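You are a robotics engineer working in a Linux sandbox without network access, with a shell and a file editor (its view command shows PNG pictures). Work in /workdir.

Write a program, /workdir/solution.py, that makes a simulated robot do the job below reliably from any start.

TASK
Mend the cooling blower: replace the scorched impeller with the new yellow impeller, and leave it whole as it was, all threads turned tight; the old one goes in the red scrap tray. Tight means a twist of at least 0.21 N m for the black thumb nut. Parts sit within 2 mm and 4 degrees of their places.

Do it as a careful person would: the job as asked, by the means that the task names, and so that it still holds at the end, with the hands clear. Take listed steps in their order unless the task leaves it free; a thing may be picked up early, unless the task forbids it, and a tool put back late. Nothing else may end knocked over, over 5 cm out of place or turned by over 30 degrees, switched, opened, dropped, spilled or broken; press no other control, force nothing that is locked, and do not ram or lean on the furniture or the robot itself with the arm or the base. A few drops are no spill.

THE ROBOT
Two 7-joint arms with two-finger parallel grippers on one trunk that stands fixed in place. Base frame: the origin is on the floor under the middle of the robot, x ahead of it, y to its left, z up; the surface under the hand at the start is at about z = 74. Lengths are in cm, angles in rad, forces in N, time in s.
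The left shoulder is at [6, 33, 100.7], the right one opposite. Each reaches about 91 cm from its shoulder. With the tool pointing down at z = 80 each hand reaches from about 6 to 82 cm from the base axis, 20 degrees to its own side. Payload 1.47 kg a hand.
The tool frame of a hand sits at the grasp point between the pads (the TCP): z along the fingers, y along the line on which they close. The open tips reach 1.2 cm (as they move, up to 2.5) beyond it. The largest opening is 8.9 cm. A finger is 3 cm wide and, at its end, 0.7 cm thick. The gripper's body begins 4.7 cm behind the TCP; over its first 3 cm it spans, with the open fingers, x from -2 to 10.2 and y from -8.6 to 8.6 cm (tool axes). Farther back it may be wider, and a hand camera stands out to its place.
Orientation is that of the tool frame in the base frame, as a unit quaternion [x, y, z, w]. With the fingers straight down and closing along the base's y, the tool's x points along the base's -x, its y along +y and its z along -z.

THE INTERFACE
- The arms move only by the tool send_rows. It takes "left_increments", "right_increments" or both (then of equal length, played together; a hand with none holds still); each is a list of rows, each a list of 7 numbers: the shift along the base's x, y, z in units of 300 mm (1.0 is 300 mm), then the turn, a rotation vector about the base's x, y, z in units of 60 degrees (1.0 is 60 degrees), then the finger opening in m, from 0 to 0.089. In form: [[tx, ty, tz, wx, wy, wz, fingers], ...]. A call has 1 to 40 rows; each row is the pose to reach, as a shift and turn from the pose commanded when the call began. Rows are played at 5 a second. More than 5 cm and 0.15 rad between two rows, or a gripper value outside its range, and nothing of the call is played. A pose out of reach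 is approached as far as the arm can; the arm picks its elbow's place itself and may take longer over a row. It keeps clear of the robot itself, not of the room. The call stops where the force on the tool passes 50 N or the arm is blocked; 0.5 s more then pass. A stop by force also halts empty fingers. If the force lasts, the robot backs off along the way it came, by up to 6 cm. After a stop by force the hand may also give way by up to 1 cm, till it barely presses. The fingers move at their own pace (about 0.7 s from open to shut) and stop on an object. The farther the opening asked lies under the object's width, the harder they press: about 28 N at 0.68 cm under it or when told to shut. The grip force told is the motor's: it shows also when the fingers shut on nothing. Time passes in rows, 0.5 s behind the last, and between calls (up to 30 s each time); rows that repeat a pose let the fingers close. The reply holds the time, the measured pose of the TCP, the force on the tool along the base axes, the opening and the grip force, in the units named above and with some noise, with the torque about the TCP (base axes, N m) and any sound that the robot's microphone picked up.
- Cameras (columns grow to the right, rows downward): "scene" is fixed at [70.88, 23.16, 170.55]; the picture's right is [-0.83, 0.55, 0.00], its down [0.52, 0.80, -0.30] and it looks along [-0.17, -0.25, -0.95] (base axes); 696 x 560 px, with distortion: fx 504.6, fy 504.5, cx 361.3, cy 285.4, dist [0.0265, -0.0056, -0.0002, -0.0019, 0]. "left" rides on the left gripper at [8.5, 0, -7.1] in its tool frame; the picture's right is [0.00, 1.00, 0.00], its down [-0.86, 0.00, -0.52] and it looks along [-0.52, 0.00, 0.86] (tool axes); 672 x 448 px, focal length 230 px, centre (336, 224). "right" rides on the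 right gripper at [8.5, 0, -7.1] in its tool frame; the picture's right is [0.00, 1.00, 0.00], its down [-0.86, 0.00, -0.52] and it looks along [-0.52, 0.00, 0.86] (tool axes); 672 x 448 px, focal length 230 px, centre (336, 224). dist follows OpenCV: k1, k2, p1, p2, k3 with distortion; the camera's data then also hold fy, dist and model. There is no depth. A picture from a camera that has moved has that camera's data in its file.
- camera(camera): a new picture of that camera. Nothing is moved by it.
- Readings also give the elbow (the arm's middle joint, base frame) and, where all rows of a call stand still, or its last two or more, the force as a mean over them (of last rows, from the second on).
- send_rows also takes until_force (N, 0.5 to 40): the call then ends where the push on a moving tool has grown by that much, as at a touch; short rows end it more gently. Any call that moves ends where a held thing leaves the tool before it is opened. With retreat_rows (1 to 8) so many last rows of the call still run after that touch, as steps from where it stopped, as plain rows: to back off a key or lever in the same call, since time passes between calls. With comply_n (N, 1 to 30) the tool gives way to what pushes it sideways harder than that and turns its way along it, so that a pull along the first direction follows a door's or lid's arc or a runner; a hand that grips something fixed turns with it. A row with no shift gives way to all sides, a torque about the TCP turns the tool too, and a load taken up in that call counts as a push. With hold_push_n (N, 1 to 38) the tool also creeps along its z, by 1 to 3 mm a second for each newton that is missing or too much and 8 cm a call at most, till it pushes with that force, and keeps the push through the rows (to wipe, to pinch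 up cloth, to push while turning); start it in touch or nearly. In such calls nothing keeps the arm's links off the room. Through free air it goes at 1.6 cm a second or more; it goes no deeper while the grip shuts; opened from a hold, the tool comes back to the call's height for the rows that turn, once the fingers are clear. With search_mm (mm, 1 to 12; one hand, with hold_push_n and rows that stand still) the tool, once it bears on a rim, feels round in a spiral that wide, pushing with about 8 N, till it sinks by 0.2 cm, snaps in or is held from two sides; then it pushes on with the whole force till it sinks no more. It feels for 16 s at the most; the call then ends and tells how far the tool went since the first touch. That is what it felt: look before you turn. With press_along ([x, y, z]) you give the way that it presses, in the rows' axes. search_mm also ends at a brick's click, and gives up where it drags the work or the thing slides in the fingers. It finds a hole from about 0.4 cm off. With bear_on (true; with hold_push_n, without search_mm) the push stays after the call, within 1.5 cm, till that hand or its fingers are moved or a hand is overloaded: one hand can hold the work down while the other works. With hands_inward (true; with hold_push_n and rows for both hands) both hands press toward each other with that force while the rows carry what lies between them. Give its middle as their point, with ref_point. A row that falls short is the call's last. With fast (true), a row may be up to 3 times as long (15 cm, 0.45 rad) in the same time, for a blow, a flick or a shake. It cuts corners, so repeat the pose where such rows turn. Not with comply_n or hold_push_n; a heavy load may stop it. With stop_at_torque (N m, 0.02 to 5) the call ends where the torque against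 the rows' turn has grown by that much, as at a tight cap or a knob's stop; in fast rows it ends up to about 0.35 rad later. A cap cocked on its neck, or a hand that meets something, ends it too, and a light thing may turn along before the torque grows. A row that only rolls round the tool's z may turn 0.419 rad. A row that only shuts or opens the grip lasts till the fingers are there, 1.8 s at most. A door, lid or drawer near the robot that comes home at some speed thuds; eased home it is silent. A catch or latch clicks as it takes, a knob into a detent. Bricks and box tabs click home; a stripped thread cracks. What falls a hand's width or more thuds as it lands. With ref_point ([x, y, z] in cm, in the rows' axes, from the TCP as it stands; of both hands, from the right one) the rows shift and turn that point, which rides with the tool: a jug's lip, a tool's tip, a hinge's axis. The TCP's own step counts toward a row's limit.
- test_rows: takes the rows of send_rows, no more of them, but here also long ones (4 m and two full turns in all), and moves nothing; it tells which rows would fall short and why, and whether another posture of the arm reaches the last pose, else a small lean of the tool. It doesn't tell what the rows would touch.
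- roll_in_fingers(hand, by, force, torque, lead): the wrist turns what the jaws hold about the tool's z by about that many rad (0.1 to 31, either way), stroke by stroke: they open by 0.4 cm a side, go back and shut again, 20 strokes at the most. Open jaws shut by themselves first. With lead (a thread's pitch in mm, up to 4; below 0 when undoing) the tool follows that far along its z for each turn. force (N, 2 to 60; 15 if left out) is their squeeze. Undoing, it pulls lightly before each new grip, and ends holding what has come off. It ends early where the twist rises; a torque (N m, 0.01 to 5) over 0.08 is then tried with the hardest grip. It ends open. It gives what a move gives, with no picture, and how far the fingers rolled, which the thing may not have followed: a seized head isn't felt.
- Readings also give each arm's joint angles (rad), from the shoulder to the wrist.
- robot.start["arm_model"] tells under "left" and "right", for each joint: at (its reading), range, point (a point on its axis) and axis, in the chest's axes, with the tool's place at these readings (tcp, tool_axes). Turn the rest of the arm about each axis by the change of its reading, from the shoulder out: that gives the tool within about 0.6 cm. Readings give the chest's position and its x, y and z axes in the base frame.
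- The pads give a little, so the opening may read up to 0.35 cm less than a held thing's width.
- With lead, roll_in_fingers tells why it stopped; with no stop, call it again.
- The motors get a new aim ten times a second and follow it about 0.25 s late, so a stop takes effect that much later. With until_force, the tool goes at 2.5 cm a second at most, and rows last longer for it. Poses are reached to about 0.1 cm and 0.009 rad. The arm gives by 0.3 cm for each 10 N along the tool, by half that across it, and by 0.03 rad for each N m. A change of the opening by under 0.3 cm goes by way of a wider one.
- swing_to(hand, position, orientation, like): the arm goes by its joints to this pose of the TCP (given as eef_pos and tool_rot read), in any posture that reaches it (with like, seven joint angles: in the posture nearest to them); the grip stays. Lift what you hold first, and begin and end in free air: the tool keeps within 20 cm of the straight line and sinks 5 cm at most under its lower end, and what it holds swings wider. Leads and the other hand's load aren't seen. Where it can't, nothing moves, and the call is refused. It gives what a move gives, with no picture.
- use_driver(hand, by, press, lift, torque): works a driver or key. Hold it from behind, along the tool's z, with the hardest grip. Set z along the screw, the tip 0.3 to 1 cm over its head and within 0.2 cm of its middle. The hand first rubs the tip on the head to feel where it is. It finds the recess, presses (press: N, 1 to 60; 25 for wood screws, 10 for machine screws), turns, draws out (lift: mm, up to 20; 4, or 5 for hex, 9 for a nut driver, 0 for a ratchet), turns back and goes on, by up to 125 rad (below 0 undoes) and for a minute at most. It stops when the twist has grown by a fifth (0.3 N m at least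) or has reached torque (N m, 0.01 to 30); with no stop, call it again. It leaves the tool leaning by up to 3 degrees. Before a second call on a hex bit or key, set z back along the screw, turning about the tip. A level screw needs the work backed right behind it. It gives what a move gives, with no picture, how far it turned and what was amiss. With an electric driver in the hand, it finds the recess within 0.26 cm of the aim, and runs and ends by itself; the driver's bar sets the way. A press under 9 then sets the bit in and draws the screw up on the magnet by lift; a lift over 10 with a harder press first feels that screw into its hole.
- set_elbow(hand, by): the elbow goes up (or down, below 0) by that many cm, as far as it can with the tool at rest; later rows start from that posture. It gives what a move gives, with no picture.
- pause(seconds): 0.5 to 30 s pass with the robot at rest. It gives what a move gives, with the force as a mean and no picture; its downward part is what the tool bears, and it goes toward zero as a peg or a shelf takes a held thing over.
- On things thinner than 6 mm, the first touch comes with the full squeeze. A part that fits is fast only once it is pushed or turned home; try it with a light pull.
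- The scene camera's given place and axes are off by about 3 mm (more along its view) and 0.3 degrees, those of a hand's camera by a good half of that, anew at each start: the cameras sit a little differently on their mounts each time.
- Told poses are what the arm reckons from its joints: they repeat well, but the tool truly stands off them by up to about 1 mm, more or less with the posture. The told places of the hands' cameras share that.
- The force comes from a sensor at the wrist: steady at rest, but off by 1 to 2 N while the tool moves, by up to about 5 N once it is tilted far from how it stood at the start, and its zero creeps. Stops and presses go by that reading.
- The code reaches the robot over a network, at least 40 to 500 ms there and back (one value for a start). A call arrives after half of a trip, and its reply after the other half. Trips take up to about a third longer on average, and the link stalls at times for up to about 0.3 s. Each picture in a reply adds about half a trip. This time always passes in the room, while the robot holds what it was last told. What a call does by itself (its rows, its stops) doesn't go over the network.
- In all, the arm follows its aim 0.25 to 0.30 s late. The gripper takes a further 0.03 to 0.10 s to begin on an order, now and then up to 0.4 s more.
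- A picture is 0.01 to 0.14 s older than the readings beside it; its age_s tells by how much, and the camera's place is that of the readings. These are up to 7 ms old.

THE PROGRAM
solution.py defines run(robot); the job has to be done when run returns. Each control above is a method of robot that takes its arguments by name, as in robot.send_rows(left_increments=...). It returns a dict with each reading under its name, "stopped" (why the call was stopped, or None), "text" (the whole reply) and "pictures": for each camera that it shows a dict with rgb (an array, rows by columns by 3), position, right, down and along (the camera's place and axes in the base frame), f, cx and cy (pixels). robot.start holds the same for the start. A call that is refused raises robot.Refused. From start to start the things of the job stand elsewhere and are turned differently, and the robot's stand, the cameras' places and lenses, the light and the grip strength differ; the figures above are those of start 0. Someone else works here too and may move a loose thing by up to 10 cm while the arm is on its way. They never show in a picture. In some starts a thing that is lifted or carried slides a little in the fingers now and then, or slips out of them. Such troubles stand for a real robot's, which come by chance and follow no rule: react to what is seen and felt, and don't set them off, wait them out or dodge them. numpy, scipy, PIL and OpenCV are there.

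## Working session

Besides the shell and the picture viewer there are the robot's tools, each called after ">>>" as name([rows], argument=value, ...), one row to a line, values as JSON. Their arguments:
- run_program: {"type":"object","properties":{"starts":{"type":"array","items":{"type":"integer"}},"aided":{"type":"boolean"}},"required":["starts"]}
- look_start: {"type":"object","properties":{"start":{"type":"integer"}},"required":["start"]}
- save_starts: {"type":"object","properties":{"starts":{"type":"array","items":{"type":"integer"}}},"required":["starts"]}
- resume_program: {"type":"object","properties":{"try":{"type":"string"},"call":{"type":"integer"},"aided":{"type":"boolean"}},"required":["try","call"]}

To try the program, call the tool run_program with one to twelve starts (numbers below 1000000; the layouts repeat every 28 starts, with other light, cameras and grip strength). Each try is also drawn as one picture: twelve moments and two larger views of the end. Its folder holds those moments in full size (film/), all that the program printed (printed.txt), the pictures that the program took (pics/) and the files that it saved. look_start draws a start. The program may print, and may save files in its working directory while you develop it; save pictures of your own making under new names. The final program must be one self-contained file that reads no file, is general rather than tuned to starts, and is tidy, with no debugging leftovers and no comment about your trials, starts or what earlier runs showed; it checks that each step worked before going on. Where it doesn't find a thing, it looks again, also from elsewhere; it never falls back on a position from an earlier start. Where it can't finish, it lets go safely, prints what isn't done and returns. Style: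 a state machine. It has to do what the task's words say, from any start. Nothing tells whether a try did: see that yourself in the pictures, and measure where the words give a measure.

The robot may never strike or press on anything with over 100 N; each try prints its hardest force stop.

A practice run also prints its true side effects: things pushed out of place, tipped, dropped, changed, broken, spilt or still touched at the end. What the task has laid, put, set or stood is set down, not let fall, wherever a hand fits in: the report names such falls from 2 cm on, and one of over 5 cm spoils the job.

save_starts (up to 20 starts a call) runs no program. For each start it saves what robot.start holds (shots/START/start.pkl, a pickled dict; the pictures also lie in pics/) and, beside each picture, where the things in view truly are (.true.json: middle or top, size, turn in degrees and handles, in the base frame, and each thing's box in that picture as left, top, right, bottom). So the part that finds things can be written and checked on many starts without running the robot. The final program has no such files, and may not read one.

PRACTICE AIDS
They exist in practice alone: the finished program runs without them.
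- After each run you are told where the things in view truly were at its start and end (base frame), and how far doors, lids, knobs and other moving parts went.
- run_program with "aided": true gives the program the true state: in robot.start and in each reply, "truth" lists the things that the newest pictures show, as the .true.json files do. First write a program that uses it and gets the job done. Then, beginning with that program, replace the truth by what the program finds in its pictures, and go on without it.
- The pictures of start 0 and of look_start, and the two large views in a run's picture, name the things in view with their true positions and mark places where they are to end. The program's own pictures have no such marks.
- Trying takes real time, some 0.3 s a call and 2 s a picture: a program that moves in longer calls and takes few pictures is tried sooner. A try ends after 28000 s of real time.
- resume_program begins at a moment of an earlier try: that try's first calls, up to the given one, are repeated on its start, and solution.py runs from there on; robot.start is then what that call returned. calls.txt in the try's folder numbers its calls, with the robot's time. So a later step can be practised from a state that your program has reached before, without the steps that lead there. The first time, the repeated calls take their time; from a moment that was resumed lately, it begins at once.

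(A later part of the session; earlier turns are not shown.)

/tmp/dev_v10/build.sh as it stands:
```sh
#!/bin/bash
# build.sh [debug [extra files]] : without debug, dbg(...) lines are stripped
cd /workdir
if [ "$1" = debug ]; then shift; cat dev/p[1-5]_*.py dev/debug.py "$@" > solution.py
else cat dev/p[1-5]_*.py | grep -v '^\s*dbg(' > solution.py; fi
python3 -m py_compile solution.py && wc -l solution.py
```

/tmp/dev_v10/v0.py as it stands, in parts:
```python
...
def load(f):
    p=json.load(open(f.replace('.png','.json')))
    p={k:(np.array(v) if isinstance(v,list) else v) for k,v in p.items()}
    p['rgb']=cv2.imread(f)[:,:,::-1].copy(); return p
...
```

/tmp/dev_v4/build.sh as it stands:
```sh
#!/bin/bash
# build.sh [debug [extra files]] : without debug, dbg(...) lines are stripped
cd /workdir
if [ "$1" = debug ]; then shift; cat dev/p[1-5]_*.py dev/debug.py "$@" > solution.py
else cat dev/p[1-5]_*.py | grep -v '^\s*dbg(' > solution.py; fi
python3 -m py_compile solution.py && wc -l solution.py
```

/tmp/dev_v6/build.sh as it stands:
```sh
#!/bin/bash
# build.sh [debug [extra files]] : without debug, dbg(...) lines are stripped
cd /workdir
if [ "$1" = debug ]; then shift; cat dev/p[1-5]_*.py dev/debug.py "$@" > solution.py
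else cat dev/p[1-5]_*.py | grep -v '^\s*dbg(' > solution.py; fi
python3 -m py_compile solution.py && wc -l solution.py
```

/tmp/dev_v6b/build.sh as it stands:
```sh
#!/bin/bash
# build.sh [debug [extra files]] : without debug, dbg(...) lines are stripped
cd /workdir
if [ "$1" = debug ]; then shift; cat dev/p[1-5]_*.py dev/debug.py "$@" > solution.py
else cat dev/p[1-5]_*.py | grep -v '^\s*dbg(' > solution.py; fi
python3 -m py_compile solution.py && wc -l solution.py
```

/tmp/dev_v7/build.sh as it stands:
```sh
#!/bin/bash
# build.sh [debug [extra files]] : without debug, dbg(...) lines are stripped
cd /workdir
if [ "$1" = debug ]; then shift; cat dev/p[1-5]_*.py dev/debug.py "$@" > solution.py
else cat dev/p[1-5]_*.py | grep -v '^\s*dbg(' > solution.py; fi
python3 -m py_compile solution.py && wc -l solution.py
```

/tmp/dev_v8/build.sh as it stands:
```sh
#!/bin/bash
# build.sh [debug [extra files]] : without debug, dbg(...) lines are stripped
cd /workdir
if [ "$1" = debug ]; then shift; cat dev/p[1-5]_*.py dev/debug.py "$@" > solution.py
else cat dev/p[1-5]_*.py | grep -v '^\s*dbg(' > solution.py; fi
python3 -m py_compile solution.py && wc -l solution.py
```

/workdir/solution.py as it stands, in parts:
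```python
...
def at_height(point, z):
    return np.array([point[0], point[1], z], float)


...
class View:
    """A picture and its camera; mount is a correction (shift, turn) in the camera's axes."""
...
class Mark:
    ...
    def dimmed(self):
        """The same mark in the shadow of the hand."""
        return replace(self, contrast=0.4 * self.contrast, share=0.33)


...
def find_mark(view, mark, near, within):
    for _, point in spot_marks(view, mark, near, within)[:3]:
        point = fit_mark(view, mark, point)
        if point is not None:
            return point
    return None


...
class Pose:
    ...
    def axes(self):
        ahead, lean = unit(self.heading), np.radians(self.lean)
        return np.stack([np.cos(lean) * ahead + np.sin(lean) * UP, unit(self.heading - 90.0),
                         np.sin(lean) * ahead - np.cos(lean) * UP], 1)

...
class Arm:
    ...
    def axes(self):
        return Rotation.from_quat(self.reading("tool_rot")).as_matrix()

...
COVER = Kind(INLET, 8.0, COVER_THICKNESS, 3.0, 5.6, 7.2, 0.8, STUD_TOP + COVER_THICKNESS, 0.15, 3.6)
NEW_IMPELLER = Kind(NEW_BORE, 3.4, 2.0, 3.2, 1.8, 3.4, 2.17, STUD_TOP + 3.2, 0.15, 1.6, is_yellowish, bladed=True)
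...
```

View /workdir/runs/032_start249/film.png

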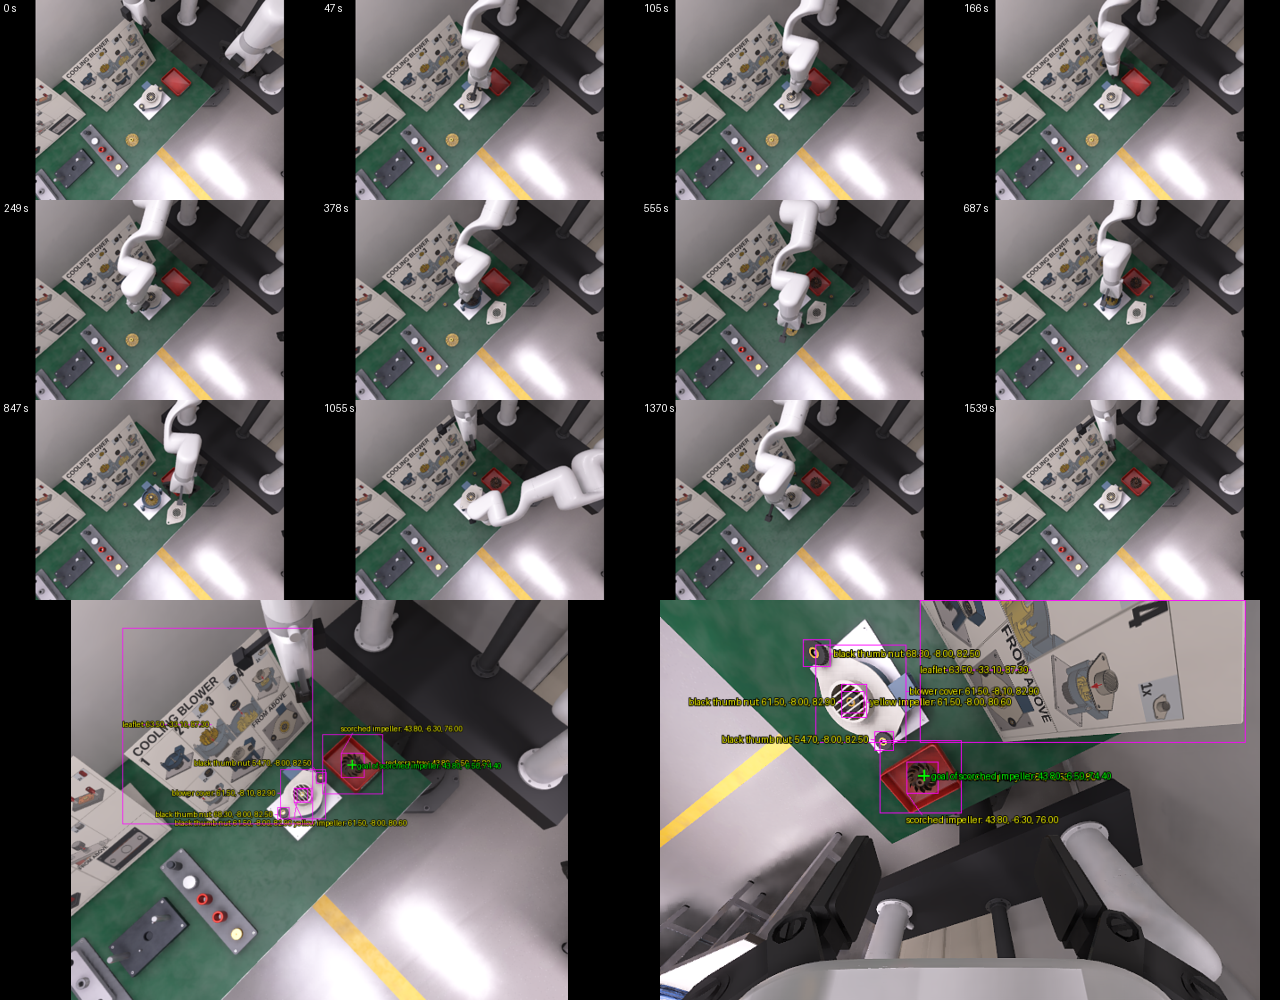

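```bash
cd /workdir; sed -n '300,312p' runs/032_start253/calls.txt | cut -c1-300; ls runs/032_start253/pics | head -150 | tr '\n' ' '; echo; grep -l "does not go on" runs/*/printed.txt | tr '\n' ' '; cmp solution.py /tmp/solution_v10.py && echo same
```

```text
300 549.4 s send_rows
301 555.1 s send_rows
302 556.7 s send_rows
303 557.6 s send_rows
304 561.3 s send_rows
305 563.1 s send_rows
306 570.1 s send_rows
307 573.4 s send_rows
308 577.3 s send_rows
309 579.5 s send_rows
310 580.6 s send_rows
311 582.5 s send_rows
312 585.9 s send_rows
000_left.json 000_left.png 000_right.json 000_right.png 000_scene.json 000_scene.png 016_scene.json 016_scene.png 018_right.json 018_right.png 021_right.json 021_right.png 023_right.json 023_right.png 026_right.json 026_right.png 028_right.json 028_right.png 037_right.json 037_right.png 039_right.json 039_right.png 040_scene.json 040_scene.png 120_right.json 120_right.png 122_right.json 122_right.png 123_scene.json 123_scene.png 193_right.json 193_right.png 195_right.json 195_right.png 196_scene.json 196_scene.png 210_right.json 210_right.png 214_right.json 214_right.png 217_right.json 217_right.png 218_scene.json 218_scene.png 289_right.json 289_right.png 291_right.json 291_right.png 292_scene.json 292_scene.png 303_right.json 303_right.png 310_right.json 310_right.png 312_right.json 312_right.png 313_scene.json 313_scene.png 317_left.json 317_left.png 324_right.json 324_right.png 329_right.json 329_right.png 334_right.json 334_right.png 355_right.json 355_right.png 358_right.json 358_right.png 361_right.json 361_right.png 368_right.json 368_right.png 373_right.json 373_right.png 394_right.json 394_right.png 398_right.json 398_right.png 402_right.json 402_right.png 407_right.json 407_right.png 481_right.json 481_right.png 484_right.json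 484_right.png 491_right.json 491_right.png 496_right.json 496_right.png 518_right.json 518_right.png 522_right.json 522_right.png 526_right.json 526_right.png 531_right.json 531_right.png 615_right.json 615_right.png 618_right.json 618_right.png 626_right.json 626_right.png 631_right.json 631_right.png 707_right.json 707_right.png 709_right.json 709_right.png 710_scene.json 710_scene.png 
runs/010_start1/printed.txt runs/031_start238/printed.txt runs/032_start248/printed.txt runs/032_start249/printed.txt runs/032_start253/printed.txt same
```

```bash
cd /workdir && for r in 031_start238 032_start248 032_start249; do echo $r; ls runs/$r/pics/*.png | xargs -n1 basename | sed 's/.png//; s/_right//' | tr '\n' ' '; echo; done; cat dev/mont.py; cat dev/v0.py | head -20; cat /tmp/u10.py
```

```text
031_start238
000_left 000 000_scene 011_scene 013 016 018 021 023 032 035 036_scene 114 116 117_scene 192 195 196_scene 217 219 220_scene 287 289 290_scene 301 308 310 311_scene 313 316 322 327 349 351 354 362 367 389 392 396 402 477 480 483 488 497 499 502 505 511 527 530 534 540 615 618 626 632 706 708 709_scene 
032_start248
000_left 000 000_scene 011_scene 013 016 018 021 023 032 034 035_scene 113 115 116_scene 192 194 195_scene 213 215 216_scene 285 287 288_scene 304 310 312 313_scene 315 318 323 328 350 353 359 367 440 443 450 455 476 478 481 485 491 509 513 517 522 608 611 615 620 701 703 704_scene 
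032_start249
000_left 000 000_scene 014_scene 016 019 021 024 026 035 037 038_scene 123 125 126_scene 206 208 209_scene 226 228 229_scene 300 302 303_scene 314 321 323 324_scene 326 333_left 337_left 351 355 359 364 366 369 378 383 398 400 404 408 413 435 438 442 448 517 520 523 528 547 550 553 558 560 562 564 583 585 587 609 611 613 634 636 640 643 648 724 727 735 740 818 820 821_scene 
import sys,cv2,numpy as np,os
# mont.py out cols scale crop(l,t,r,b|-) files...
out,cols,sc,crop=sys.argv[1],int(sys.argv[2]),float(sys.argv[3]),sys.argv[4]
ims=[]
for f in sys.argv[5:]:
    im=cv2.imread(f)
    if crop!='-':
        l,t,r,b=map(int,crop.split(','));im=im[t:b,l:r]
    im=cv2.resize(im,None,fx=sc,fy=sc,interpolation=cv2.INTER_CUBIC if sc>1 else cv2.INTER_AREA)
    g=float(os.environ.get('G',1))
    if g!=1: im=(255*(im/255.)**g).astype(np.uint8)
    cv2.putText(im,'/'.join(f.split('/')[-3:]).replace('pics/','').replace('runs/',''),(3,12),0,0.4,(0,255,255),1)
    ims.append(im)
h=max(i.shape[0] for i in ims);w=max(i.shape[1] for i in ims)
ims=[cv2.copyMakeBorder(i,0,h-i.shape[0],0,w-i.shape[1],0) for i in ims]
while len(ims)%cols: ims.append(ims[0]*0)
cv2.imwrite(out,np.vstack([np.hstack(ims[i:i+cols]) for i in range(0,len(ims),cols)]))
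import json,cv2,numpy as np
def load(f):
    p=json.load(open(f.replace('.png','.json')))
    p={k:(np.array(v) if isinstance(v,list) else v) for k,v in p.items()}
    p['rgb']=cv2.imread(f)[:,:,::-1].copy(); return p
def project(p,P):
    d=P-p['position']; z=d@p['along']; x=d@p['right']/z; y=d@p['down']/z
    if 'dist' in p:
        k1,k2,p1,p2,k3=p['dist']; r=x*x+y*y; g=1+k1*r+k2*r*r+k3*r**3
        x,y=x*g+2*p1*x*y+p2*(r+2*x*x),y*g+p1*(r+2*y*y)+2*p2*x*y
    return np.stack([p['f']*x+p['cx'],p.get('fy',p['f'])*y+p['cy']],-1)
def rect(p,c,half,z,res,grid=0):
    n=int(half/res); s=np.arange(-n,n+1)*res
    X,Y=np.meshgrid(c[0]+s,c[1]-s); uv=project(p,np.stack([X,Y,X*0+z],-1)).astype(np.float32)
    im=cv2.remap(p['rgb'],uv[...,0],uv[...,1],cv2.INTER_CUBIC)[:,:,::-1].copy()
    if grid:
        o=im.copy()
        for g in np.arange(-int(half/grid),int(half/grid)+1):
            k=int(round(n+g*grid/res)); col=(0,0,255) if g%5==0 else (255,0,255)
            cv2.line(o,(k,0),(k,2*n),col,1); cv2.line(o,(0,k),(2*n,k),col,1)
import sys,pickle; sys.path.insert(0,'/workdir/dev'); sys.path.insert(0,'/workdir')
from solution import *
from v0 import load,rect
O=pickle.load(open('/tmp/held.pkl','rb'))
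K={'blower cover':COVER,'black thumb nut':NUT,'yellow impeller':NEW_IMPELLER,'scorched impeller':OLD_IMPELLER}
def margins(view,mark,point):
    ways = unit(np.arange(0.0, 360.0, 5.0)); sign = np.sign(mark.dark - mark.light); pixel = view.pixel_size(point)
    for _ in range(4):
        found, strength = find_edges(view, mark.shade, point + mark.radius * ways, sign * ways, 0.13 + pixel)
        (dx, dy, wider), share = robust_fit(ways + UP, sign * found, strength, 0.4 * pixel)
        point = point + [dx, dy, 0.0]
    grid=Grid(point,3,.04); shade=np.log(cv2.GaussianBlur(mark.shade(view.colours(grid.points)),(0,0),.05/.04)+12)
    W=unit(np.arange(15.,360,30)); st=np.sort(grid.read(shade,point+mark.light*W)-grid.read(shade,point+mark.dark*W))
    return point,st[mark.hidden],share,wider/(0.05+.5*pixel)
def normal(o):
    return o['tilt']<3 and apart(o['c'],o['tcp'])<2.5 and not(o['name']=='blower cover' and o['stage']=='load' and o['c'][2]-o['tcp'][2]<-1.5)
if __name__=='__main__':
  for name in K:
    for stage in('pick','held','load'):
        R=[]
        for o in O:
            if o['name']==name and o['stage']==stage and normal(o):
                v=View(load(o['f']),o['mount']); k=K[name]; top=o['c']+k.height/2*UP
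                m=find_mark(v,k.mark,top,1.0)
                R.append((*margins(v,k.mark,top if m is None else m)[1:],m is None,o['run']+':'+str(o['call'])))
        if R:
            A=np.array([r[:4] for r in R],float)
            print(name,stage,len(R),'contrast',np.percentile(A[:,0],[0,3,10,50]).round(2),'share',np.percentile(A[:,1],[0,3,10,50]).round(2),'wider',np.percentile(A[:,2],[0,5,50,95,100]).round(2),[r[4] for r in R if r[3]][:6])
```

```bash
cd /workdir && cat > /tmp/u15.py <<'E'
import sys; sys.path.insert(0,'/workdir/dev'); sys.path.insert(0,'/workdir')
from solution import *
from v0 import load
np.set_printoptions(precision=3,suppress=True)
C=[('031_start238',NEW_IMPELLER,322,327,'bad'),('031_start238',NEW_IMPELLER,362,367,'ok'),('032_start253',NEW_IMPELLER,329,334,'bad'),('032_start253',NEW_IMPELLER,368,373,'ok'),
('032_start249',NEW_IMPELLER,378,383,'bad'),('032_start249',NEW_IMPELLER,408,413,'ok'),('032_start248',COVER,450,455,'bad'),('032_start248',COVER,485,491,'ok')]
for r,k,a,b,w in C:
    va,vb=[View(load(f'runs/{r}/pics/{n}_right.png')) for n in(a,b)]
    # guess: the fingers' middle
    tool=np.array([[0,-.86,-.52],[1,0,0],[0,-.52,.86]])@va.axes
    tcp=va.position-np.array([8.5,0,-7.1])@tool
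    g=at_height(tcp+np.array([0,0,1.5])@tool,74+k.height)
    ma=find_mark(va,k.mark.dimmed(),g,1.5); ma0=find_mark(va,k.mark,g,1.5)
    seen=va.axes@(ma-va.position); e=vb.position+seen@vb.axes
    mb=find_mark(vb,k.mark.dimmed(),e,1.0); mb0=find_mark(vb,k.mark,e,1.0)
    print(r,w,'lean',np.degrees(np.arccos(-tool[2,2]/np.linalg.norm(tool[2]))).round(),'held',ma,ma0 is not None,'load',mb,mb0 is not None,None if mb is None else mb-e)
    T={int(l.split()[0]):float(l.split()[1]) for l in open(f'runs/{r}/calls.txt') if l[0].isdigit()}
    print('    ',[round(T[n+1]-T[n],1) for n in range(b,b+14)])
E
python3 /tmp/u15.py; python3 dev/mont.py /tmp/m.png 4 1.4 226,170,446,370 runs/031_start238/pics/{322,327,362,367}_right.png runs/032_start253/pics/{329,334,368,373}_right.png runs/032_start249/pics/{378,383,408,413}_right.png runs/032_start248/pics/{450,455,485,491}_right.png
```

```text
031_start238 bad lean 26.0 held [79.543 -2.101 77.2  ] True load [56.326 -7.931 88.419] True [0.065 0.034 0.   ]
     [0.9, 0.9, 3.9, 6.5, 1.2, 0.9, 1.3, 0.9, 1.1, 1.0, 1.1, 5.7, 1.2, 1.1]
031_start238 ok lean 6.0 held [68.922  1.619 77.2  ] True load [56.208 -7.853 88.532] True [-0.007 -0.002  0.   ]
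     [2.5, 1.1, 2.5, 1.1, 2.5, 1.1, 2.6, 1.1, 2.5, 1.1, 2.6, 0.9, 0.9, 1.6]
032_start253 bad lean 26.0 held [75.14   5.065 77.2  ] True load [61.405 -2.979 88.458] True [ 0.004 -0.003  0.   ]
     [0.8, 0.9, 3.9, 6.3, 1.1, 0.9, 1.3, 1.2, 1.1, 1.1, 5.6, 1.1, 1.1, 1.0]
032_start253 ok lean 12.0 held [76.672 -8.529 77.2  ] True load [61.443 -2.957 88.441] True [-0.002  0.002  0.   ]
     [1.1, 2.5, 1.1, 2.6, 1.0, 2.5, 1.1, 2.6, 1.1, 2.4, 1.1, 2.6, 1.1, 2.5]
032_start249 bad lean 15.0 held [72.304  3.146 77.2  ] True load [61.268 -7.917 88.539] True [-0.005  0.001  0.   ]
     [1.1, 1.0, 0.8, 2.6, 0.0, 1.7, 3.4, 0.1, 0.9, 3.4, 1.3, 0.0, 0.9, 1.5]
032_start249 ok lean 15.0 held [72.435  3.416 77.2  ] True load [61.254 -7.878 88.621] True [-0.007  0.007  0.   ]
     [2.4, 1.7, 2.8, 1.5, 2.4, 1.0, 2.5, 1.4, 2.4, 1.1, 3.3, 1.5, 2.7, 1.5]Traceback (most recent call last):
  File "/tmp/u15.py", line 14, in <module>
    seen=va.axes@(ma-va.position); e=vb.position+seen@vb.axes
                  ~~^~~~~~~~~~~~
TypeError: unsupported operand type(s) for -: 'NoneType' and 'float'
```

View /tmp/m.png

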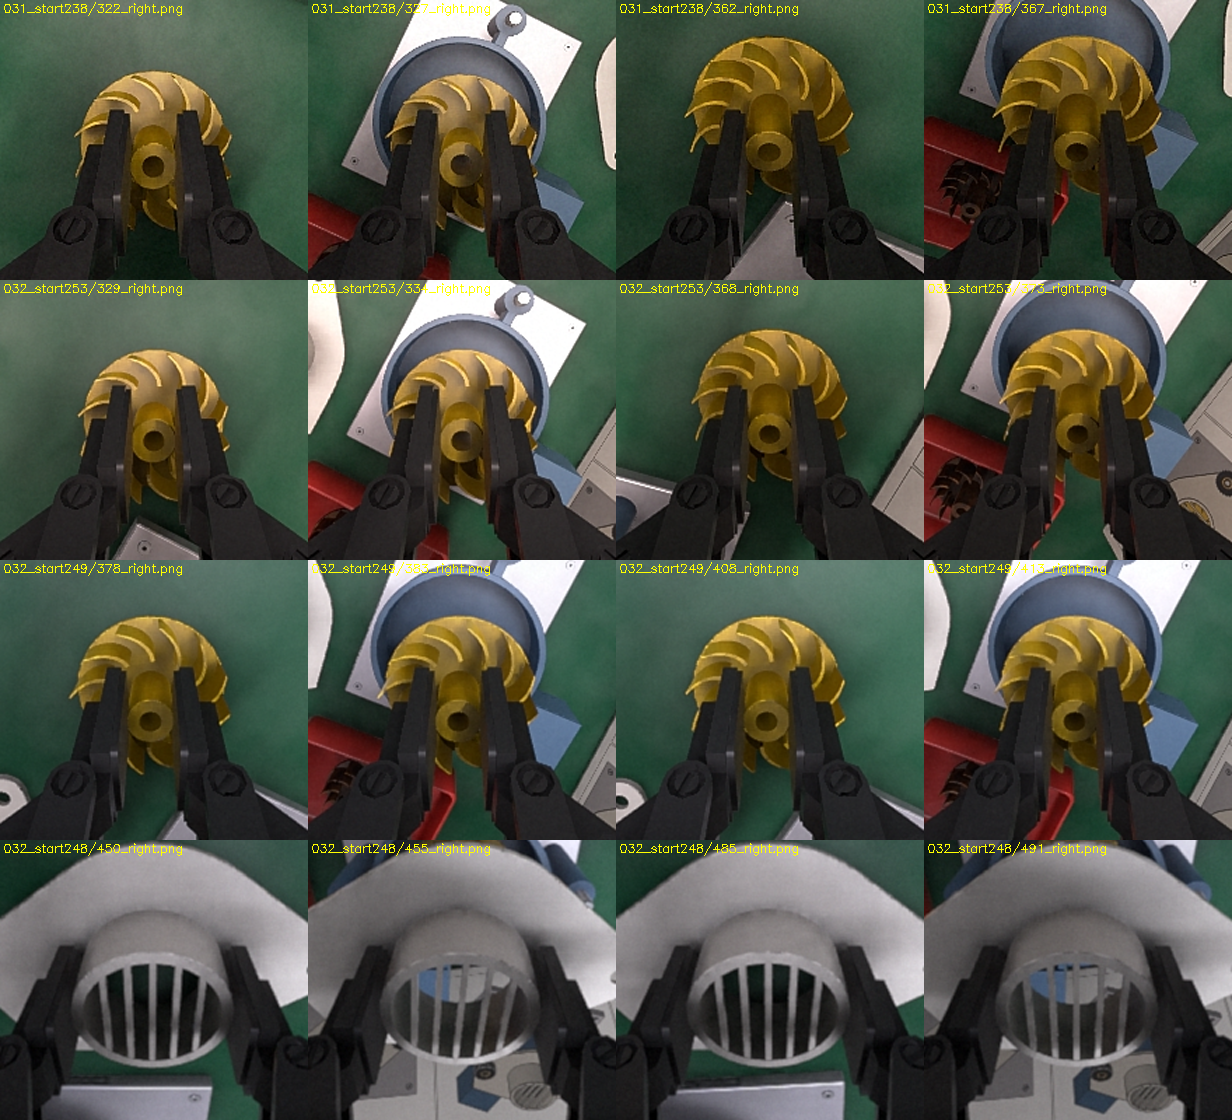

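```bash
cd /workdir && cat dev/pic.py; cat runs/032_start253/pics/334_right.json | head -c 600; echo; head -3 runs/032_start253/calls.txt; cat > /tmp/u16.py <<'E'
import glob,os
C=[('031_start238',327,'bad'),('031_start238',367,'ok'),('032_start253',334,'bad'),('032_start253',373,'ok'),
('032_start249',383,'bad'),('032_start249',413,'ok'),('032_start248',455,'bad'),('032_start248',491,'ok')]
for r,b,w in C:
    P=sorted({int(os.path.basename(f)[:3]) for f in glob.glob(f'runs/{r}/pics/*.png')})
    n=b-P.index(b)
    L={int(l.split()[0]):(float(l.split()[1]),l.split()[3]) for l in open(f'runs/{r}/calls.txt') if l[0].isdigit()}
    print(r,w,n,L[n],[round(L[k+1][0]-L[k][0],1) for k in range(n-2,n+14)])
E
python3 /tmp/u16.py; grep -h "entry\|searched\|seated" runs/030_start*/printed.txt | head -40
```

```text
import sys,glob,re
# pic.py run call... -> picture files of these camera calls
sys.path.insert(0,'/workdir/dev')
def pics(run):
    calls=[int(m.group(1)) for m in (re.match(r'   (\d+) camera',l) for l in open(f'/workdir/runs/{run}/printed.txt')) if m]
    files=sorted((f for f in glob.glob(f'/workdir/runs/{run}/pics/*.png') if '/000_' not in f),key=lambda f:int(f.split('/')[-1].split('_')[0]))
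    return dict(zip(calls,files))
if __name__=='__main__':
    P=pics(sys.argv[1]); print(*[P[min(P,key=lambda c:abs(c-int(a)-.1))] for a in sys.argv[2:]])
{"position": [65.32, -0.95, 100.56], "right": [0.4724, -0.8814, -0.0028], "down": [-0.8776, -0.4707, 0.0917], "along": [-0.0822, -0.0409, -0.9958], "f": 230.0, "cx": 336.0, "cy": 224.0, "age_s": 0.039}
1 1.0 s set_elbow
2 2.0 s send_rows
3 3.5 s set_elbow
031_start238 bad 298 (549.8, 'send_rows') [3.7, 1.0, 7.0, 3.3, 3.9, 1.9, 1.1, 1.9, 3.5, 0.2, 3.3, 0.2, 5.3, 2.7, 0.2, 1.0]
031_start238 ok 333 (624.1, 'send_rows') [1.2, 0.9, 1.3, 0.9, 1.1, 1.0, 1.1, 5.7, 1.2, 1.1, 0.9, 1.9, 0.2, 1.5, 3.5, 0.2]
032_start253 bad 304 (561.3, 'send_rows') [0.9, 3.7, 1.8, 7.0, 3.3, 3.9, 2.2, 1.1, 1.9, 3.4, 0.1, 3.4, 0.1, 5.2, 2.7, 0.1]
032_start253 ok 338 (634.6, 'send_rows') [3.9, 6.3, 1.1, 0.9, 1.3, 1.2, 1.1, 1.1, 5.6, 1.1, 1.1, 1.0, 2.7, 0.1, 1.7, 3.5]
032_start249 bad 347 (630.2, 'send_rows') [7.0, 3.3, 3.8, 1.8, 1.1, 1.8, 3.5, 0.1, 3.3, 0.1, 5.0, 2.7, 0.0, 0.9, 3.5, 1.0]
032_start249 ok 372 (675.7, 'send_rows') [0.9, 0.8, 0.8, 3.9, 6.3, 1.1, 0.8, 1.2, 1.3, 1.0, 0.8, 1.3, 5.6, 1.1, 1.0, 0.8]
032_start248 bad 418 (713.1, 'send_rows') [2.8, 9.9, 2.1, 0.8, 1.8, 1.2, 6.9, 4.0, 4.0, 2.3, 1.0, 2.0, 3.4, 0.1, 3.4, 0.3]
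032_start248 ok 449 (780.2, 'send_rows') [0.8, 0.8, 0.8, 3.8, 2.5, 1.2, 0.9, 1.2, 0.8, 1.0, 5.1, 1.7, 1.0, 2.7, 0.0, 2.2]
   # entry [0.01  0.021 4.01 ]
   # searched [ 0.024 -0.023 -0.019]
   # seated [ 0.054 -0.003 -0.019]
   # entry [ 0.032 -0.007  0.7  ]
   # seated [ 0.032 -0.007  0.7  ]
   # entry [ 0.043 -0.008  0.76 ]
   # seated [0.059 0.008 0.01 ]
   # entry [ 0.003 -0.041  0.68 ]
   # seated [ 0.003 -0.041  0.68 ]
   # entry [-0.013 -0.038  0.732]
   # seated [-0.013 -0.038  0.732]
   # entry [-0.031  0.026  3.531]
   # seated [-0.019  0.017 -0.009]
   # entry [ 0.124 -0.108  0.8  ]
   # seated [ 0.124 -0.108  0.8  ]
   # entry [ 0.001 -0.01   0.77 ]
   # seated [ 0.04  -0.023  0.   ]
   # entry [ 0.006 -0.092  0.67 ]
   # seated [ 0.006 -0.092  0.67 ]
   # entry [ 0.034 -0.094  0.65 ]
   # seated [ 0.034 -0.094  0.65 ]
   # entry [-0.004 -0.029  3.61 ]
   # seated [ 0.036 -0.019  0.02 ]
   # entry [0.03  0.021 0.75 ]
   # seated [0.03  0.021 0.75 ]
   # entry [-0.012 -0.036  0.8  ]
   # seated [ 0.048 -0.036  0.   ]
   # entry [-0.064 -0.114  0.77 ]
   # seated [-0.064 -0.114  0.77 ]
   # entry [0.07  0.026 0.741]
   # seated [0.07  0.026 0.741]
   # entry [0.022 0.022 3.56 ]
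   # seated [ 0.042  0.033 -0.02 ]
   # entry [0.012 0.02  0.7  ]
   # seated [0.012 0.02  0.7  ]
   # entry [-0.018  0.022  0.72 ]
   # seated [-0.008  0.012 -0.02 ]
   # entry [ 0.02  -0.018  0.748]
   # seated [ 0.02  -0.018  0.748]
   # entry [-0.005  0.01   0.73 ]
```

```bash
cd /workdir && cat > /tmp/u16.py <<'E'
import glob,os
C=[('031_start238',327,'bad'),('031_start238',367,'ok'),('032_start253',334,'bad'),('032_start253',373,'ok'),
('032_start249',383,'bad'),('032_start249',413,'ok'),('032_start248',455,'bad'),('032_start248',491,'ok')]
for r,b,w in C:
    P=sorted({int(os.path.basename(f)[:3]) for f in glob.glob(f'runs/{r}/pics/*.png')})
    n=b-P.index(b)
    L={int(l.split()[0]):(float(l.split()[1]),l.split()[3]) for l in open(f'runs/{r}/calls.txt') if l[0].isdigit()}
    cams=[k for k in L if L[k][1]=='camera']
    if cams: n=cams[P.index(b)-1]
    print(r,w,n,len(cams),len(P),' '.join(L[k][1][:3].replace('sen','')+str(round(L[k][0]-L[k-1][0],1)) for k in range(n-6,n+18)))
E
python3 /tmp/u16.py; dev/build.sh debug
```

```text
031_start238 bad 286 58 59 1.2 cam0.2 1.0 1.6 2.1 2.3 cam0.2 2.0 0.9 0.9 0.9 1.0 0.9 2.3 5.7 1.5 0.9 3.7 1.0 7.0 3.3 3.9 1.9 1.1
031_start238 ok 323 58 59 1.1 cam0.2 1.1 1.5 2.1 7.1 cam0.2 2.2 0.9 0.9 0.9 0.9 0.9 3.9 6.5 1.2 0.9 1.3 0.9 1.1 1.0 1.1 5.7 1.2
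032_start253 bad 293 54 55 2.1 cam0.2 0.9 1.5 2.2 1.9 cam0.1 2.2 0.8 0.9 0.9 0.9 0.9 2.1 5.7 1.6 0.9 3.7 1.8 7.0 3.3 3.9 2.2 1.1
032_start253 ok 330 54 55 1.3 cam0.1 1.0 1.4 2.3 7.3 cam0.1 1.9 0.9 0.9 0.9 0.8 0.9 3.9 6.3 1.1 0.9 1.3 1.2 1.1 1.1 5.6 1.1 1.1
032_start249 bad 339 74 75 1.2 cam0.1 0.9 1.4 2.0 6.9 cam0.1 2.1 3.8 5.6 0.9 3.6 0.8 7.0 3.3 3.8 1.8 1.1 1.8 3.5 cam0.1 3.3 cam0.1 5.0
032_start249 ok 367 74 75 1.0 cam0.1 0.9 1.4 2.0 7.0 cam0.1 2.1 0.8 0.8 0.9 0.8 0.8 3.9 6.3 1.1 0.8 1.2 1.3 1.0 0.8 1.3 5.6 1.1
032_start248 bad 410 53 54 1.5 cam0.1 0.9 1.4 2.5 2.0 cam0.1 3.8 0.8 0.8 0.8 0.8 0.8 2.8 9.9 2.1 0.8 1.8 1.2 6.9 4.0 4.0 2.3 1.0
032_start248 ok 444 53 54 1.7 cam0.1 0.8 1.4 2.4 6.8 cam0.1 4.6 0.8 0.8 0.8 0.8 0.8 3.8 2.5 1.2 0.9 1.2 0.8 1.0 5.1 1.7 1.0 2.7
1730 solution.py
```

>>> run_program(starts=[238,248,249,253], aided=true)

```text
start 238: the program ran to its end; ended at 1084 s after 604 calls; force stops 0; side effects: none; picture: runs/033_start238/film.png
truly, at the start (base frame, cm): yellow impeller middle [79.8, -2.4, 75.6], turned -168.0 degrees; blower cover middle [56.5, -8.0, 82.9], turned 180.0 degrees; black thumb nut middle [56.5, -8.0, 82.9], turned -180.0 degrees; black thumb nut middle [63.3, -8.0, 82.5], turned -180.0 degrees; black thumb nut middle [49.7, -8.0, 82.5], turned -180.0 degrees; scorched impeller middle [56.5, -8.0, 80.6], turned -180.0 degrees; scrap tray top [38.8, -6.5, 74.4], turned 180.0 degrees; red scrap tray middle [38.8, -6.5, 75.8], turned 180.0 degrees; leaflet middle [54.6, -39.5, 87.3], turned -180.0 degrees
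truly, at the end (base frame, cm): yellow impeller middle [56.5, -8.0, 80.6], turned -164.0 degrees; blower cover middle [56.5, -8.1, 82.9], turned 180.0 degrees; black thumb nut middle [56.5, -8.0, 82.9], turned 47.0 degrees; black thumb nut middle [63.3, -8.0, 82.5], turned 42.0 degrees; black thumb nut middle [49.7, -8.0, 82.5], turned 90.0 degrees; scorched impeller middle [38.9, -6.4, 76.0], turned -168.0 degrees; scrap tray top [38.8, -6.5, 74.4], turned -180.0 degrees; leaflet middle [54.6, -39.5, 87.3], turned -180.0 degrees; red scrap tray middle [38.8, -6.5, 75.8], turned -180.0 degrees

start 248: the program ran to its end; ended at 1084 s after 641 calls; force stops 0; side effects: none; picture: runs/033_start248/film.png
truly, at the start (base frame, cm): yellow impeller middle [78.1, -2.5, 75.6], turned 77.0 degrees; blower cover middle [56.5, -13.1, 82.9], turned 180.0 degrees; black thumb nut middle [56.5, -13.0, 82.9], turned 180.0 degrees; black thumb nut middle [63.3, -13.0, 82.5], turned 180.0 degrees; black thumb nut middle [49.7, -13.0, 82.5], turned 180.0 degrees; scorched impeller middle [56.5, -13.0, 80.6], turned 180.0 degrees; scrap tray top [38.8, -11.5, 74.4], turned 180.0 degrees; leaflet middle [60.1, -33.6, 87.3], turned -171.0 degrees; red scrap tray middle [38.8, -11.5, 75.8], turned 180.0 degrees
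truly, at the end (base frame, cm): yellow impeller middle [56.5, -13.0, 80.6], turned 76.0 degrees; blower cover middle [56.6, -13.0, 82.9], turned 180.0 degrees; black thumb nut middle [56.5, -13.0, 82.9], turned 73.0 degrees; black thumb nut middle [63.3, -13.0, 82.5], turned 68.0 degrees; black thumb nut middle [49.7, -13.0, 82.5], turned 43.0 degrees; scorched impeller middle [39.0, -11.4, 76.0], turned -169.0 degrees; scrap tray top [38.8, -11.5, 74.4], turned 180.0 degrees; leaflet middle [60.1, -33.6, 87.3], turned -171.0 degrees; red scrap tray middle [38.8, -11.5, 75.8], turned 180.0 degrees

start 249: the program ran to its end; ended at 1140 s after 653 calls; force stops 0; side effects: none; picture: runs/033_start249/film.png
truly, at the start (base frame, cm): yellow impeller middle [83.9, -0.3, 75.6], turned -1.0 degrees; blower cover middle [61.5, -8.0, 82.9], turned 180.0 degrees; black thumb nut middle [61.5, -8.0, 82.9], turned -180.0 degrees; black thumb nut middle [68.3, -8.0, 82.5], turned -180.0 degrees; black thumb nut middle [54.7, -8.0, 82.5], turned -180.0 degrees; scorched impeller middle [61.5, -8.0, 80.6], turned -180.0 degrees; scrap tray top [43.8, -6.5, 74.4], turned 180.0 degrees; leaflet middle [63.5, -33.1, 87.3], turned -175.0 degrees; red scrap tray middle [43.8, -6.5, 75.8], turned 180.0 degrees
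truly, at the end (base frame, cm): yellow impeller middle [61.5, -8.0, 80.6], turned -5.0 degrees; blower cover middle [61.5, -8.1, 82.9], turned 180.0 degrees; black thumb nut middle [61.5, -8.0, 82.9], turned 70.0 degrees; black thumb nut middle [68.3, -8.0, 82.5], turned 15.0 degrees; black thumb nut middle [54.7, -8.0, 82.5], turned 24.0 degrees; scorched impeller middle [43.9, -6.3, 76.0], turned -169.0 degrees; scrap tray top [43.8, -6.5, 74.4], turned 180.0 degrees; leaflet middle [63.5, -33.1, 87.3], turned -175.0 degrees; red scrap tray middle [43.8, -6.5, 75.8], turned 180.0 degrees

start 253: the program ran to its end; ended at 1148 s after 641 calls; force stops 0; side effects: none; picture: runs/033_start253/film.png
truly, at the start (base frame, cm): yellow impeller middle [75.1, 5.2, 75.6], turned -158.0 degrees; blower cover middle [61.5, -3.0, 82.9], turned 180.0 degrees; black thumb nut middle [61.5, -3.0, 82.9], turned -180.0 degrees; black thumb nut middle [68.3, -3.0, 82.5], turned -180.0 degrees; black thumb nut middle [54.7, -3.0, 82.5], turned -180.0 degrees; scorched impeller middle [61.5, -3.0, 80.6], turned -180.0 degrees; scrap tray top [43.8, -1.5, 74.4], turned 180.0 degrees; leaflet middle [65.6, -24.9, 87.3], turned 179.0 degrees; red scrap tray middle [43.8, -1.5, 75.8], turned 180.0 degrees
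truly, at the end (base frame, cm): yellow impeller middle [61.5, -3.0, 80.6], turned -159.0 degrees; blower cover middle [61.5, -3.0, 82.9], turned 180.0 degrees; black thumb nut middle [61.5, -3.0, 82.9], turned -45.0 degrees; black thumb nut middle [68.3, -3.0, 82.5], turned 13.0 degrees; black thumb nut middle [54.7, -3.0, 82.5], turned 26.0 degrees; scorched impeller middle [43.8, -1.2, 76.0], turned -169.0 degrees; scrap tray top [43.8, -1.5, 74.4], turned 180.0 degrees; leaflet middle [65.6, -24.9, 87.3], turned 179.0 degrees; red scrap tray middle [43.8, -1.5, 75.8], turned 180.0 degrees
```

```bash
cd /workdir && dev/build.sh && cmp solution.py /tmp/solution_v10.py && echo restored; for s in 238 248 249 253; do echo == $s; grep -E "^  [A-Z_]+:|^fit the (yellow|cover)|# (load|entry|searched|seated)" runs/033_start$s/printed.txt | grep -v "nut \[" | cut -c1-110 | head -24; done
```

```text
1686 solution.py
restored
== 238
fit the yellow impeller
   # load yellow impeller [ 0.001 -0.003  0.   ]
   # entry [0.048 0.041 3.581]
   # seated [0.028 0.081 0.031]
   # entry [ 0.019 -0.001  0.73 ]
   # seated [ 0.019 -0.001  0.73 ]
fit the cover
   # load cover [ 0.001 -0.005 -0.   ]
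   # entry [-0.048 -0.05   0.8  ]
   # seated [ 0.012 -0.     0.03 ]
   # entry [0.024 0.029 0.73 ]
   # seated [0.024 0.029 0.73 ]
   # entry [ 0.026 -0.001  0.77 ]
   # seated [ 0.026 -0.001  0.77 ]
== 248
fit the yellow impeller
  FIT: it slipped out of the fingers
   # load yellow impeller [-0.007 -0.004 -0.003]
   # entry [-0.012  0.004  3.62 ]
   # seated [-0.042 -0.006 -0.01 ]
  FIT: it slipped out of the fingers
   # entry [0.05  0.016 0.66 ]
   # seated [0.05  0.016 0.66 ]
fit the cover
   # load cover [-0.006 -0.001  0.   ]
   # entry [-0.031  0.033  0.791]
   # seated [-0.031  0.062 -0.009]
   # entry [-0.101 -0.022  0.69 ]
   # seated [-0.101 -0.022  0.69 ]
   # entry [ 0.005 -0.028  0.7  ]
   # seated [ 0.005 -0.028  0.7  ]
== 249
fit the yellow impeller
   # load yellow impeller [-0.004 -0.002 -0.001]
   # entry [-0.028 -0.014  3.53 ]
   # seated [ 0.002 -0.004 -0.   ]
   # entry [0.033 0.022 0.69 ]
   # seated [0.033 0.022 0.69 ]
fit the cover
   # load cover [-0.003 -0.001 -0.   ]
   # entry [0.024 0.049 0.759]
   # seated [0.035 0.059 0.05 ]
   # entry [ 0.121 -0.017  0.67 ]
   # seated [ 0.121 -0.017  0.67 ]
  LOCATE: the near cover nut is no longer where it was seen
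   # entry [ 0.009 -0.055  0.74 ]
   # seated [ 0.009 -0.055  0.74 ]
== 253
fit the yellow impeller
   # load yellow impeller [0.002 0.003 0.001]
   # entry [ 0.075 -0.067  3.65 ]
   # seated [ 0.056 -0.06   3.039]
  SET_ASIDE: the yellow impeller does not go on
   # load yellow impeller [ 0.001 -0.004  0.   ]
   # entry [-0.003 -0.041  3.67 ]
   # seated [ 0.047 -0.051 -0.01 ]
   # entry [ 0.103 -0.017  0.71 ]
   # seated [ 0.103 -0.017  0.71 ]
fit the cover
   # load cover [ 0.003 -0.005  0.   ]
   # entry [ 0.011 -0.009  0.78 ]
   # seated [ 0.057 -0.024  0.   ]
   # entry [ 0.096 -0.059  0.871]
   # seated [ 0.096 -0.059  0.871]
   # entry [ 0.047 -0.068  0.711]
   # seated [ 0.047 -0.068  0.711]
```

```bash
cd /workdir && n=$(grep -n "load yellow" runs/033_start253/printed.txt | head -1 | cut -d: -f1); sed -n "$((n-14)),$((n+26))p" runs/033_start253/printed.txt | cut -c1-230; cat dev/lg.py; cat dev/debug.py
```

```text
   297 r 9 t=543 p=[75.06, 5.21, 83.17] h=29.0 F=[-0.6, 0.7, 0.5] T=[-0.12, -0.03, -0.05] w=3.37 g=0.0 j3=0.3 {'until_force': 8.0}  
   298 camera right
   # pick right 26.0 28.919 True [75.188  5.248 77.21 ] [75.141  5.046 77.21 ] 0.0 110.034
   299 r 1 t=544 p=[75.01, 5.01, 83.14] h=29.0 F=[-0.5, -0.2, 0.2] T=[0.02, -0.03, 0.01] w=3.37 g=0.0 j3=0.3   
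   300 r 14 t=548 p=[75.01, 5.02, 79.13] h=29.0 F=[-0.2, 0.2, 0.5] T=[-0.04, 0.03, 0.0] w=3.37 g=0.1 j3=0.3 {'until_force': 4.0}  
   301 r 1 t=549 p=[75.0, 5.0, 79.1] h=29.0 F=[-0.3, 0.2, 0.5] T=[-0.08, 0.01, -0.02] w=1.78 g=27.7 j3=0.3   
   302 camera right
   # held True [-0.01   0.021 -0.003]
   303 r 1 t=550 p=[75.0, 5.0, 79.1] h=29.0 F=[-0.4, 0.2, 0.3] T=[-0.06, -0.01, -0.01] w=1.78 g=28.0 j3=0.3   
   304 r 4 t=552 p=[74.98, 5.01, 80.15] h=29.0 F=[-0.2, 0.2, 0.2] T=[-0.05, 0.03, -0.02] w=1.78 g=28.1 j3=0.3 {'until_force': 15.0}  
   305 r 7 t=554 p=[75.03, 5.02, 90.39] h=29.0 F=[-0.5, 0.1, -0.1] T=[-0.02, -0.04, -0.01] w=1.78 g=28.2 j3=0.3   
   306 r 6 t=556 p=[61.27, -3.15, 90.37] h=28.4 F=[-0.4, 0.4, -0.2] T=[-0.07, -0.02, -0.02] w=1.78 g=27.5 j3=0.4   
   307 camera right
      truth yellow impeller (61.4, -2.9, 86.9) -159.0 0
   # load yellow impeller [0.002 0.003 0.001]
   308 r 6 t=558 p=[61.33, -3.09, 88.92] h=28.4 F=[-0.5, 0.1, -0.3] T=[-0.01, -0.03, 0.0] w=1.78 g=27.2 j3=0.3 {'until_force': 4.0}  
   309 r 16 t=562 p=[61.39, -3.17, 87.75] h=28.3 F=[0.7, -1.6, 0.9] T=[-0.09, -0.03, 0.01] w=1.78 g=28.0 j3=0.3 {'until_force': 3.0}  
   # entry [ 0.075 -0.067  3.65 ]
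   310 r 27 t=564 p=[61.38, -3.16, 87.14] h=28.3 F=[1.6, -1.9, -0.1] T=[-0.08, -0.05, 0.03] w=1.81 g=27.7 j3=0.3 {'until_force': 6.0} STOP stopped in row 9 (right hand): the force on the tool changed by as much as was asked; the c
   # seated [ 0.056 -0.06   3.039]
   311 r 1 t=565 p=[61.37, -3.15, 87.14] h=28.3 F=[1.1, -2.2, 0.0] T=[-0.09, -0.04, 0.01] w=1.81 g=27.9 j3=0.3   
   312 r 7 t=567 p=[61.34, -3.09, 88.99] h=28.5 F=[-0.4, 0.4, 0.2] T=[-0.08, 0.01, -0.02] w=1.81 g=28.0 j3=0.3 {'until_force': 15.0}  
  SET_ASIDE: the yellow impeller does not go on
   313 r 1 t=568 p=[61.33, -3.14, 90.32] h=28.4 F=[-0.2, 0.3, 0.2] T=[-0.06, 0.03, -0.01] w=1.81 g=27.8 j3=0.4   
   314 r 6 t=575 p=[76.5, -8.67, 90.42] h=19.3 F=[-0.6, 0.2, -0.6] T=[-0.03, -0.04, -0.01] w=1.81 g=27.9 j3=0.3 {'until_force': 12.0}  
   315 r 13 t=578 p=[76.5, -8.64, 84.12] h=19.3 F=[-0.3, 0.2, 0.1] T=[-0.05, 0.01, 0.0] w=1.81 g=27.6 j3=0.2 {'until_force': 8.0}  
   316 r 17 t=583 p=[76.52, -8.74, 80.1] h=19.3 F=[-0.3, -0.2, -0.3] T=[0.03, 0.02, 0.02] w=1.81 g=27.2 j3=0.2 {'until_force': 6.0}  
   317 r 31 t=585 p=[76.53, -8.67, 79.09] h=19.3 F=[0.0, 0.3, 0.8] T=[-0.06, 0.05, 0.0] w=1.81 g=27.6 j3=0.2 {'until_force': 3.0} STOP stopped in row 9 (right hand): the force on the tool changed by as much as was asked; the comma
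   318 r 1 t=586 p=[76.52, -8.67, 79.09] h=19.3 F=[-0.1, -0.2, 0.7] T=[0.0, 0.07, 0.03] w=3.37 g=0.0 j3=0.2   
   319 r 6 t=588 p=[76.49, -8.68, 87.53] h=19.3 F=[-0.5, -0.1, -0.1] T=[0.01, -0.03, 0.02] w=3.37 g=0.0 j3=0.2   
   320 r 3 t=591 p=[70.24, -10.89, 89.36] h=18.8 F=[-0.2, 0.2, 0.1] T=[-0.05, 0.01, 0.01] w=8.88 g=0.1 j3=0.3 {'until_force': 12.0}  
   321 camera right
      truth yellow impeller (76.6, -8.5, 75.6) -168.0 0
   322 r 3 t=595 p=[68.01, -4.75, 89.28] h=24.4 F=[-0.2, 0.3, -0.2] T=[-0.05, -0.02, 0.01] w=8.88 g=0.1 j3=0.3 {'until_force': 12.0}  
   323 camera right
   # ranged yellow impeller (array([76.517, -8.55 , 74.01 ]), 0.0) [76.59  -8.528 73.941]
   # upset (array([76.594, -8.522, 74.01 ]), None)
   324 r 4 t=601 p=[76.57, -8.56, 87.44] h=19.1 F=[-0.1, 0.3, 0.3] T=[-0.05, 0.0, 0.01] w=3.37 g=0.2 j3=0.2 {'until_force': 12.0}  
   325 r 9 t=603 p=[76.4, -8.58, 82.98] h=19.1 F=[-0.1, 0.2, 0.5] T=[-0.04, 0.01, 0.0] w=3.37 g=0.0 j3=0.2 {'until_force': 8.0}  
   326 camera right
      truth leaflet (113.5, -33.4, 87.3) 180.0 0
import pickle,numpy as np
np.set_printoptions(precision=3,suppress=True,linewidth=200)
def log(run):
    out=[None]
    with open(f'/workdir/runs/{run}/log.pkl','rb') as f:
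        while True:
            try: out.append(pickle.load(f))
            except EOFError: return out


# ---- development logging
np.set_printoptions(precision=3, suppress=True, linewidth=220)
def dbg(*a): print("   #", *[np.round(x,3) if isinstance(x,(float,np.floating)) else x for x in a])
class Logged:
    def __init__(s, r): s.r=r; s.start=r.start; s.Refused=r.Refused; s.n=0; s.seen={}
    def __getattr__(s, name):
        def call(**k):
            s.n+=1
            l=getattr(s.r,name)(**k)
            import pickle
            with open('log.pkl','ab') as f: pickle.dump((name,k,{a:(b if a!='pictures' else {c:{u:v for u,v in p.items() if u!='rgb'} for c,p in b.items()}) for a,b in l.items()}),f)
            if name=='camera':
                print(f"   {s.n} camera {k['camera']}")
                now={(t['name'],tuple(t['centre']),t['yaw'],t['tilt']) for t in l.get('truth',[]) if 'centre' in t and any(x in t['name'] for x in ('thumb','impel','cover','tray','leaflet'))}
                for t in sorted(now):
                    if t not in s.seen: print("      truth",*t); s.seen[t]=1
                return l
            d='left' if 'left_increments' in k or k.get('hand')=='left' else 'right'
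            A=Rotation.from_quat(l[d+'_tool_rot']).as_matrix()
            o={a:(np.round(b,1).tolist() if isinstance(b,list) else b) for a,b in k.items() if 'increments' not in a and a not in('ref_point','press_along')}
            extra=[x for x in l['text'].split('\n') if not x.startswith(('left','right','chest','time_s','stopped','hardest press','stops so far'))]
            print(f"   {s.n} {d[0]} {name if name!='send_rows' else len(k[d+'_increments'])} t={l['time_s']:.0f} p={l[d+'_eef_pos']} h={heading_of(A[:,1])+90:.1f} F={l[d+'_contact_force']} T={l[d+'_torque']} w={l[d+'_grip_width']} g={l[d+'_gripper_force']} j3={l[d+'_joint angles'][2]:.1f} {o or ''} {('STOP '+l['stopped'][:150]) if l['stopped'] else ''} {('EXTRA '+str(extra)) if extra else ''}")
            return l
        return call
def run(robot):
    Job(Logged(robot)).run()
    print(" "*4200)
```

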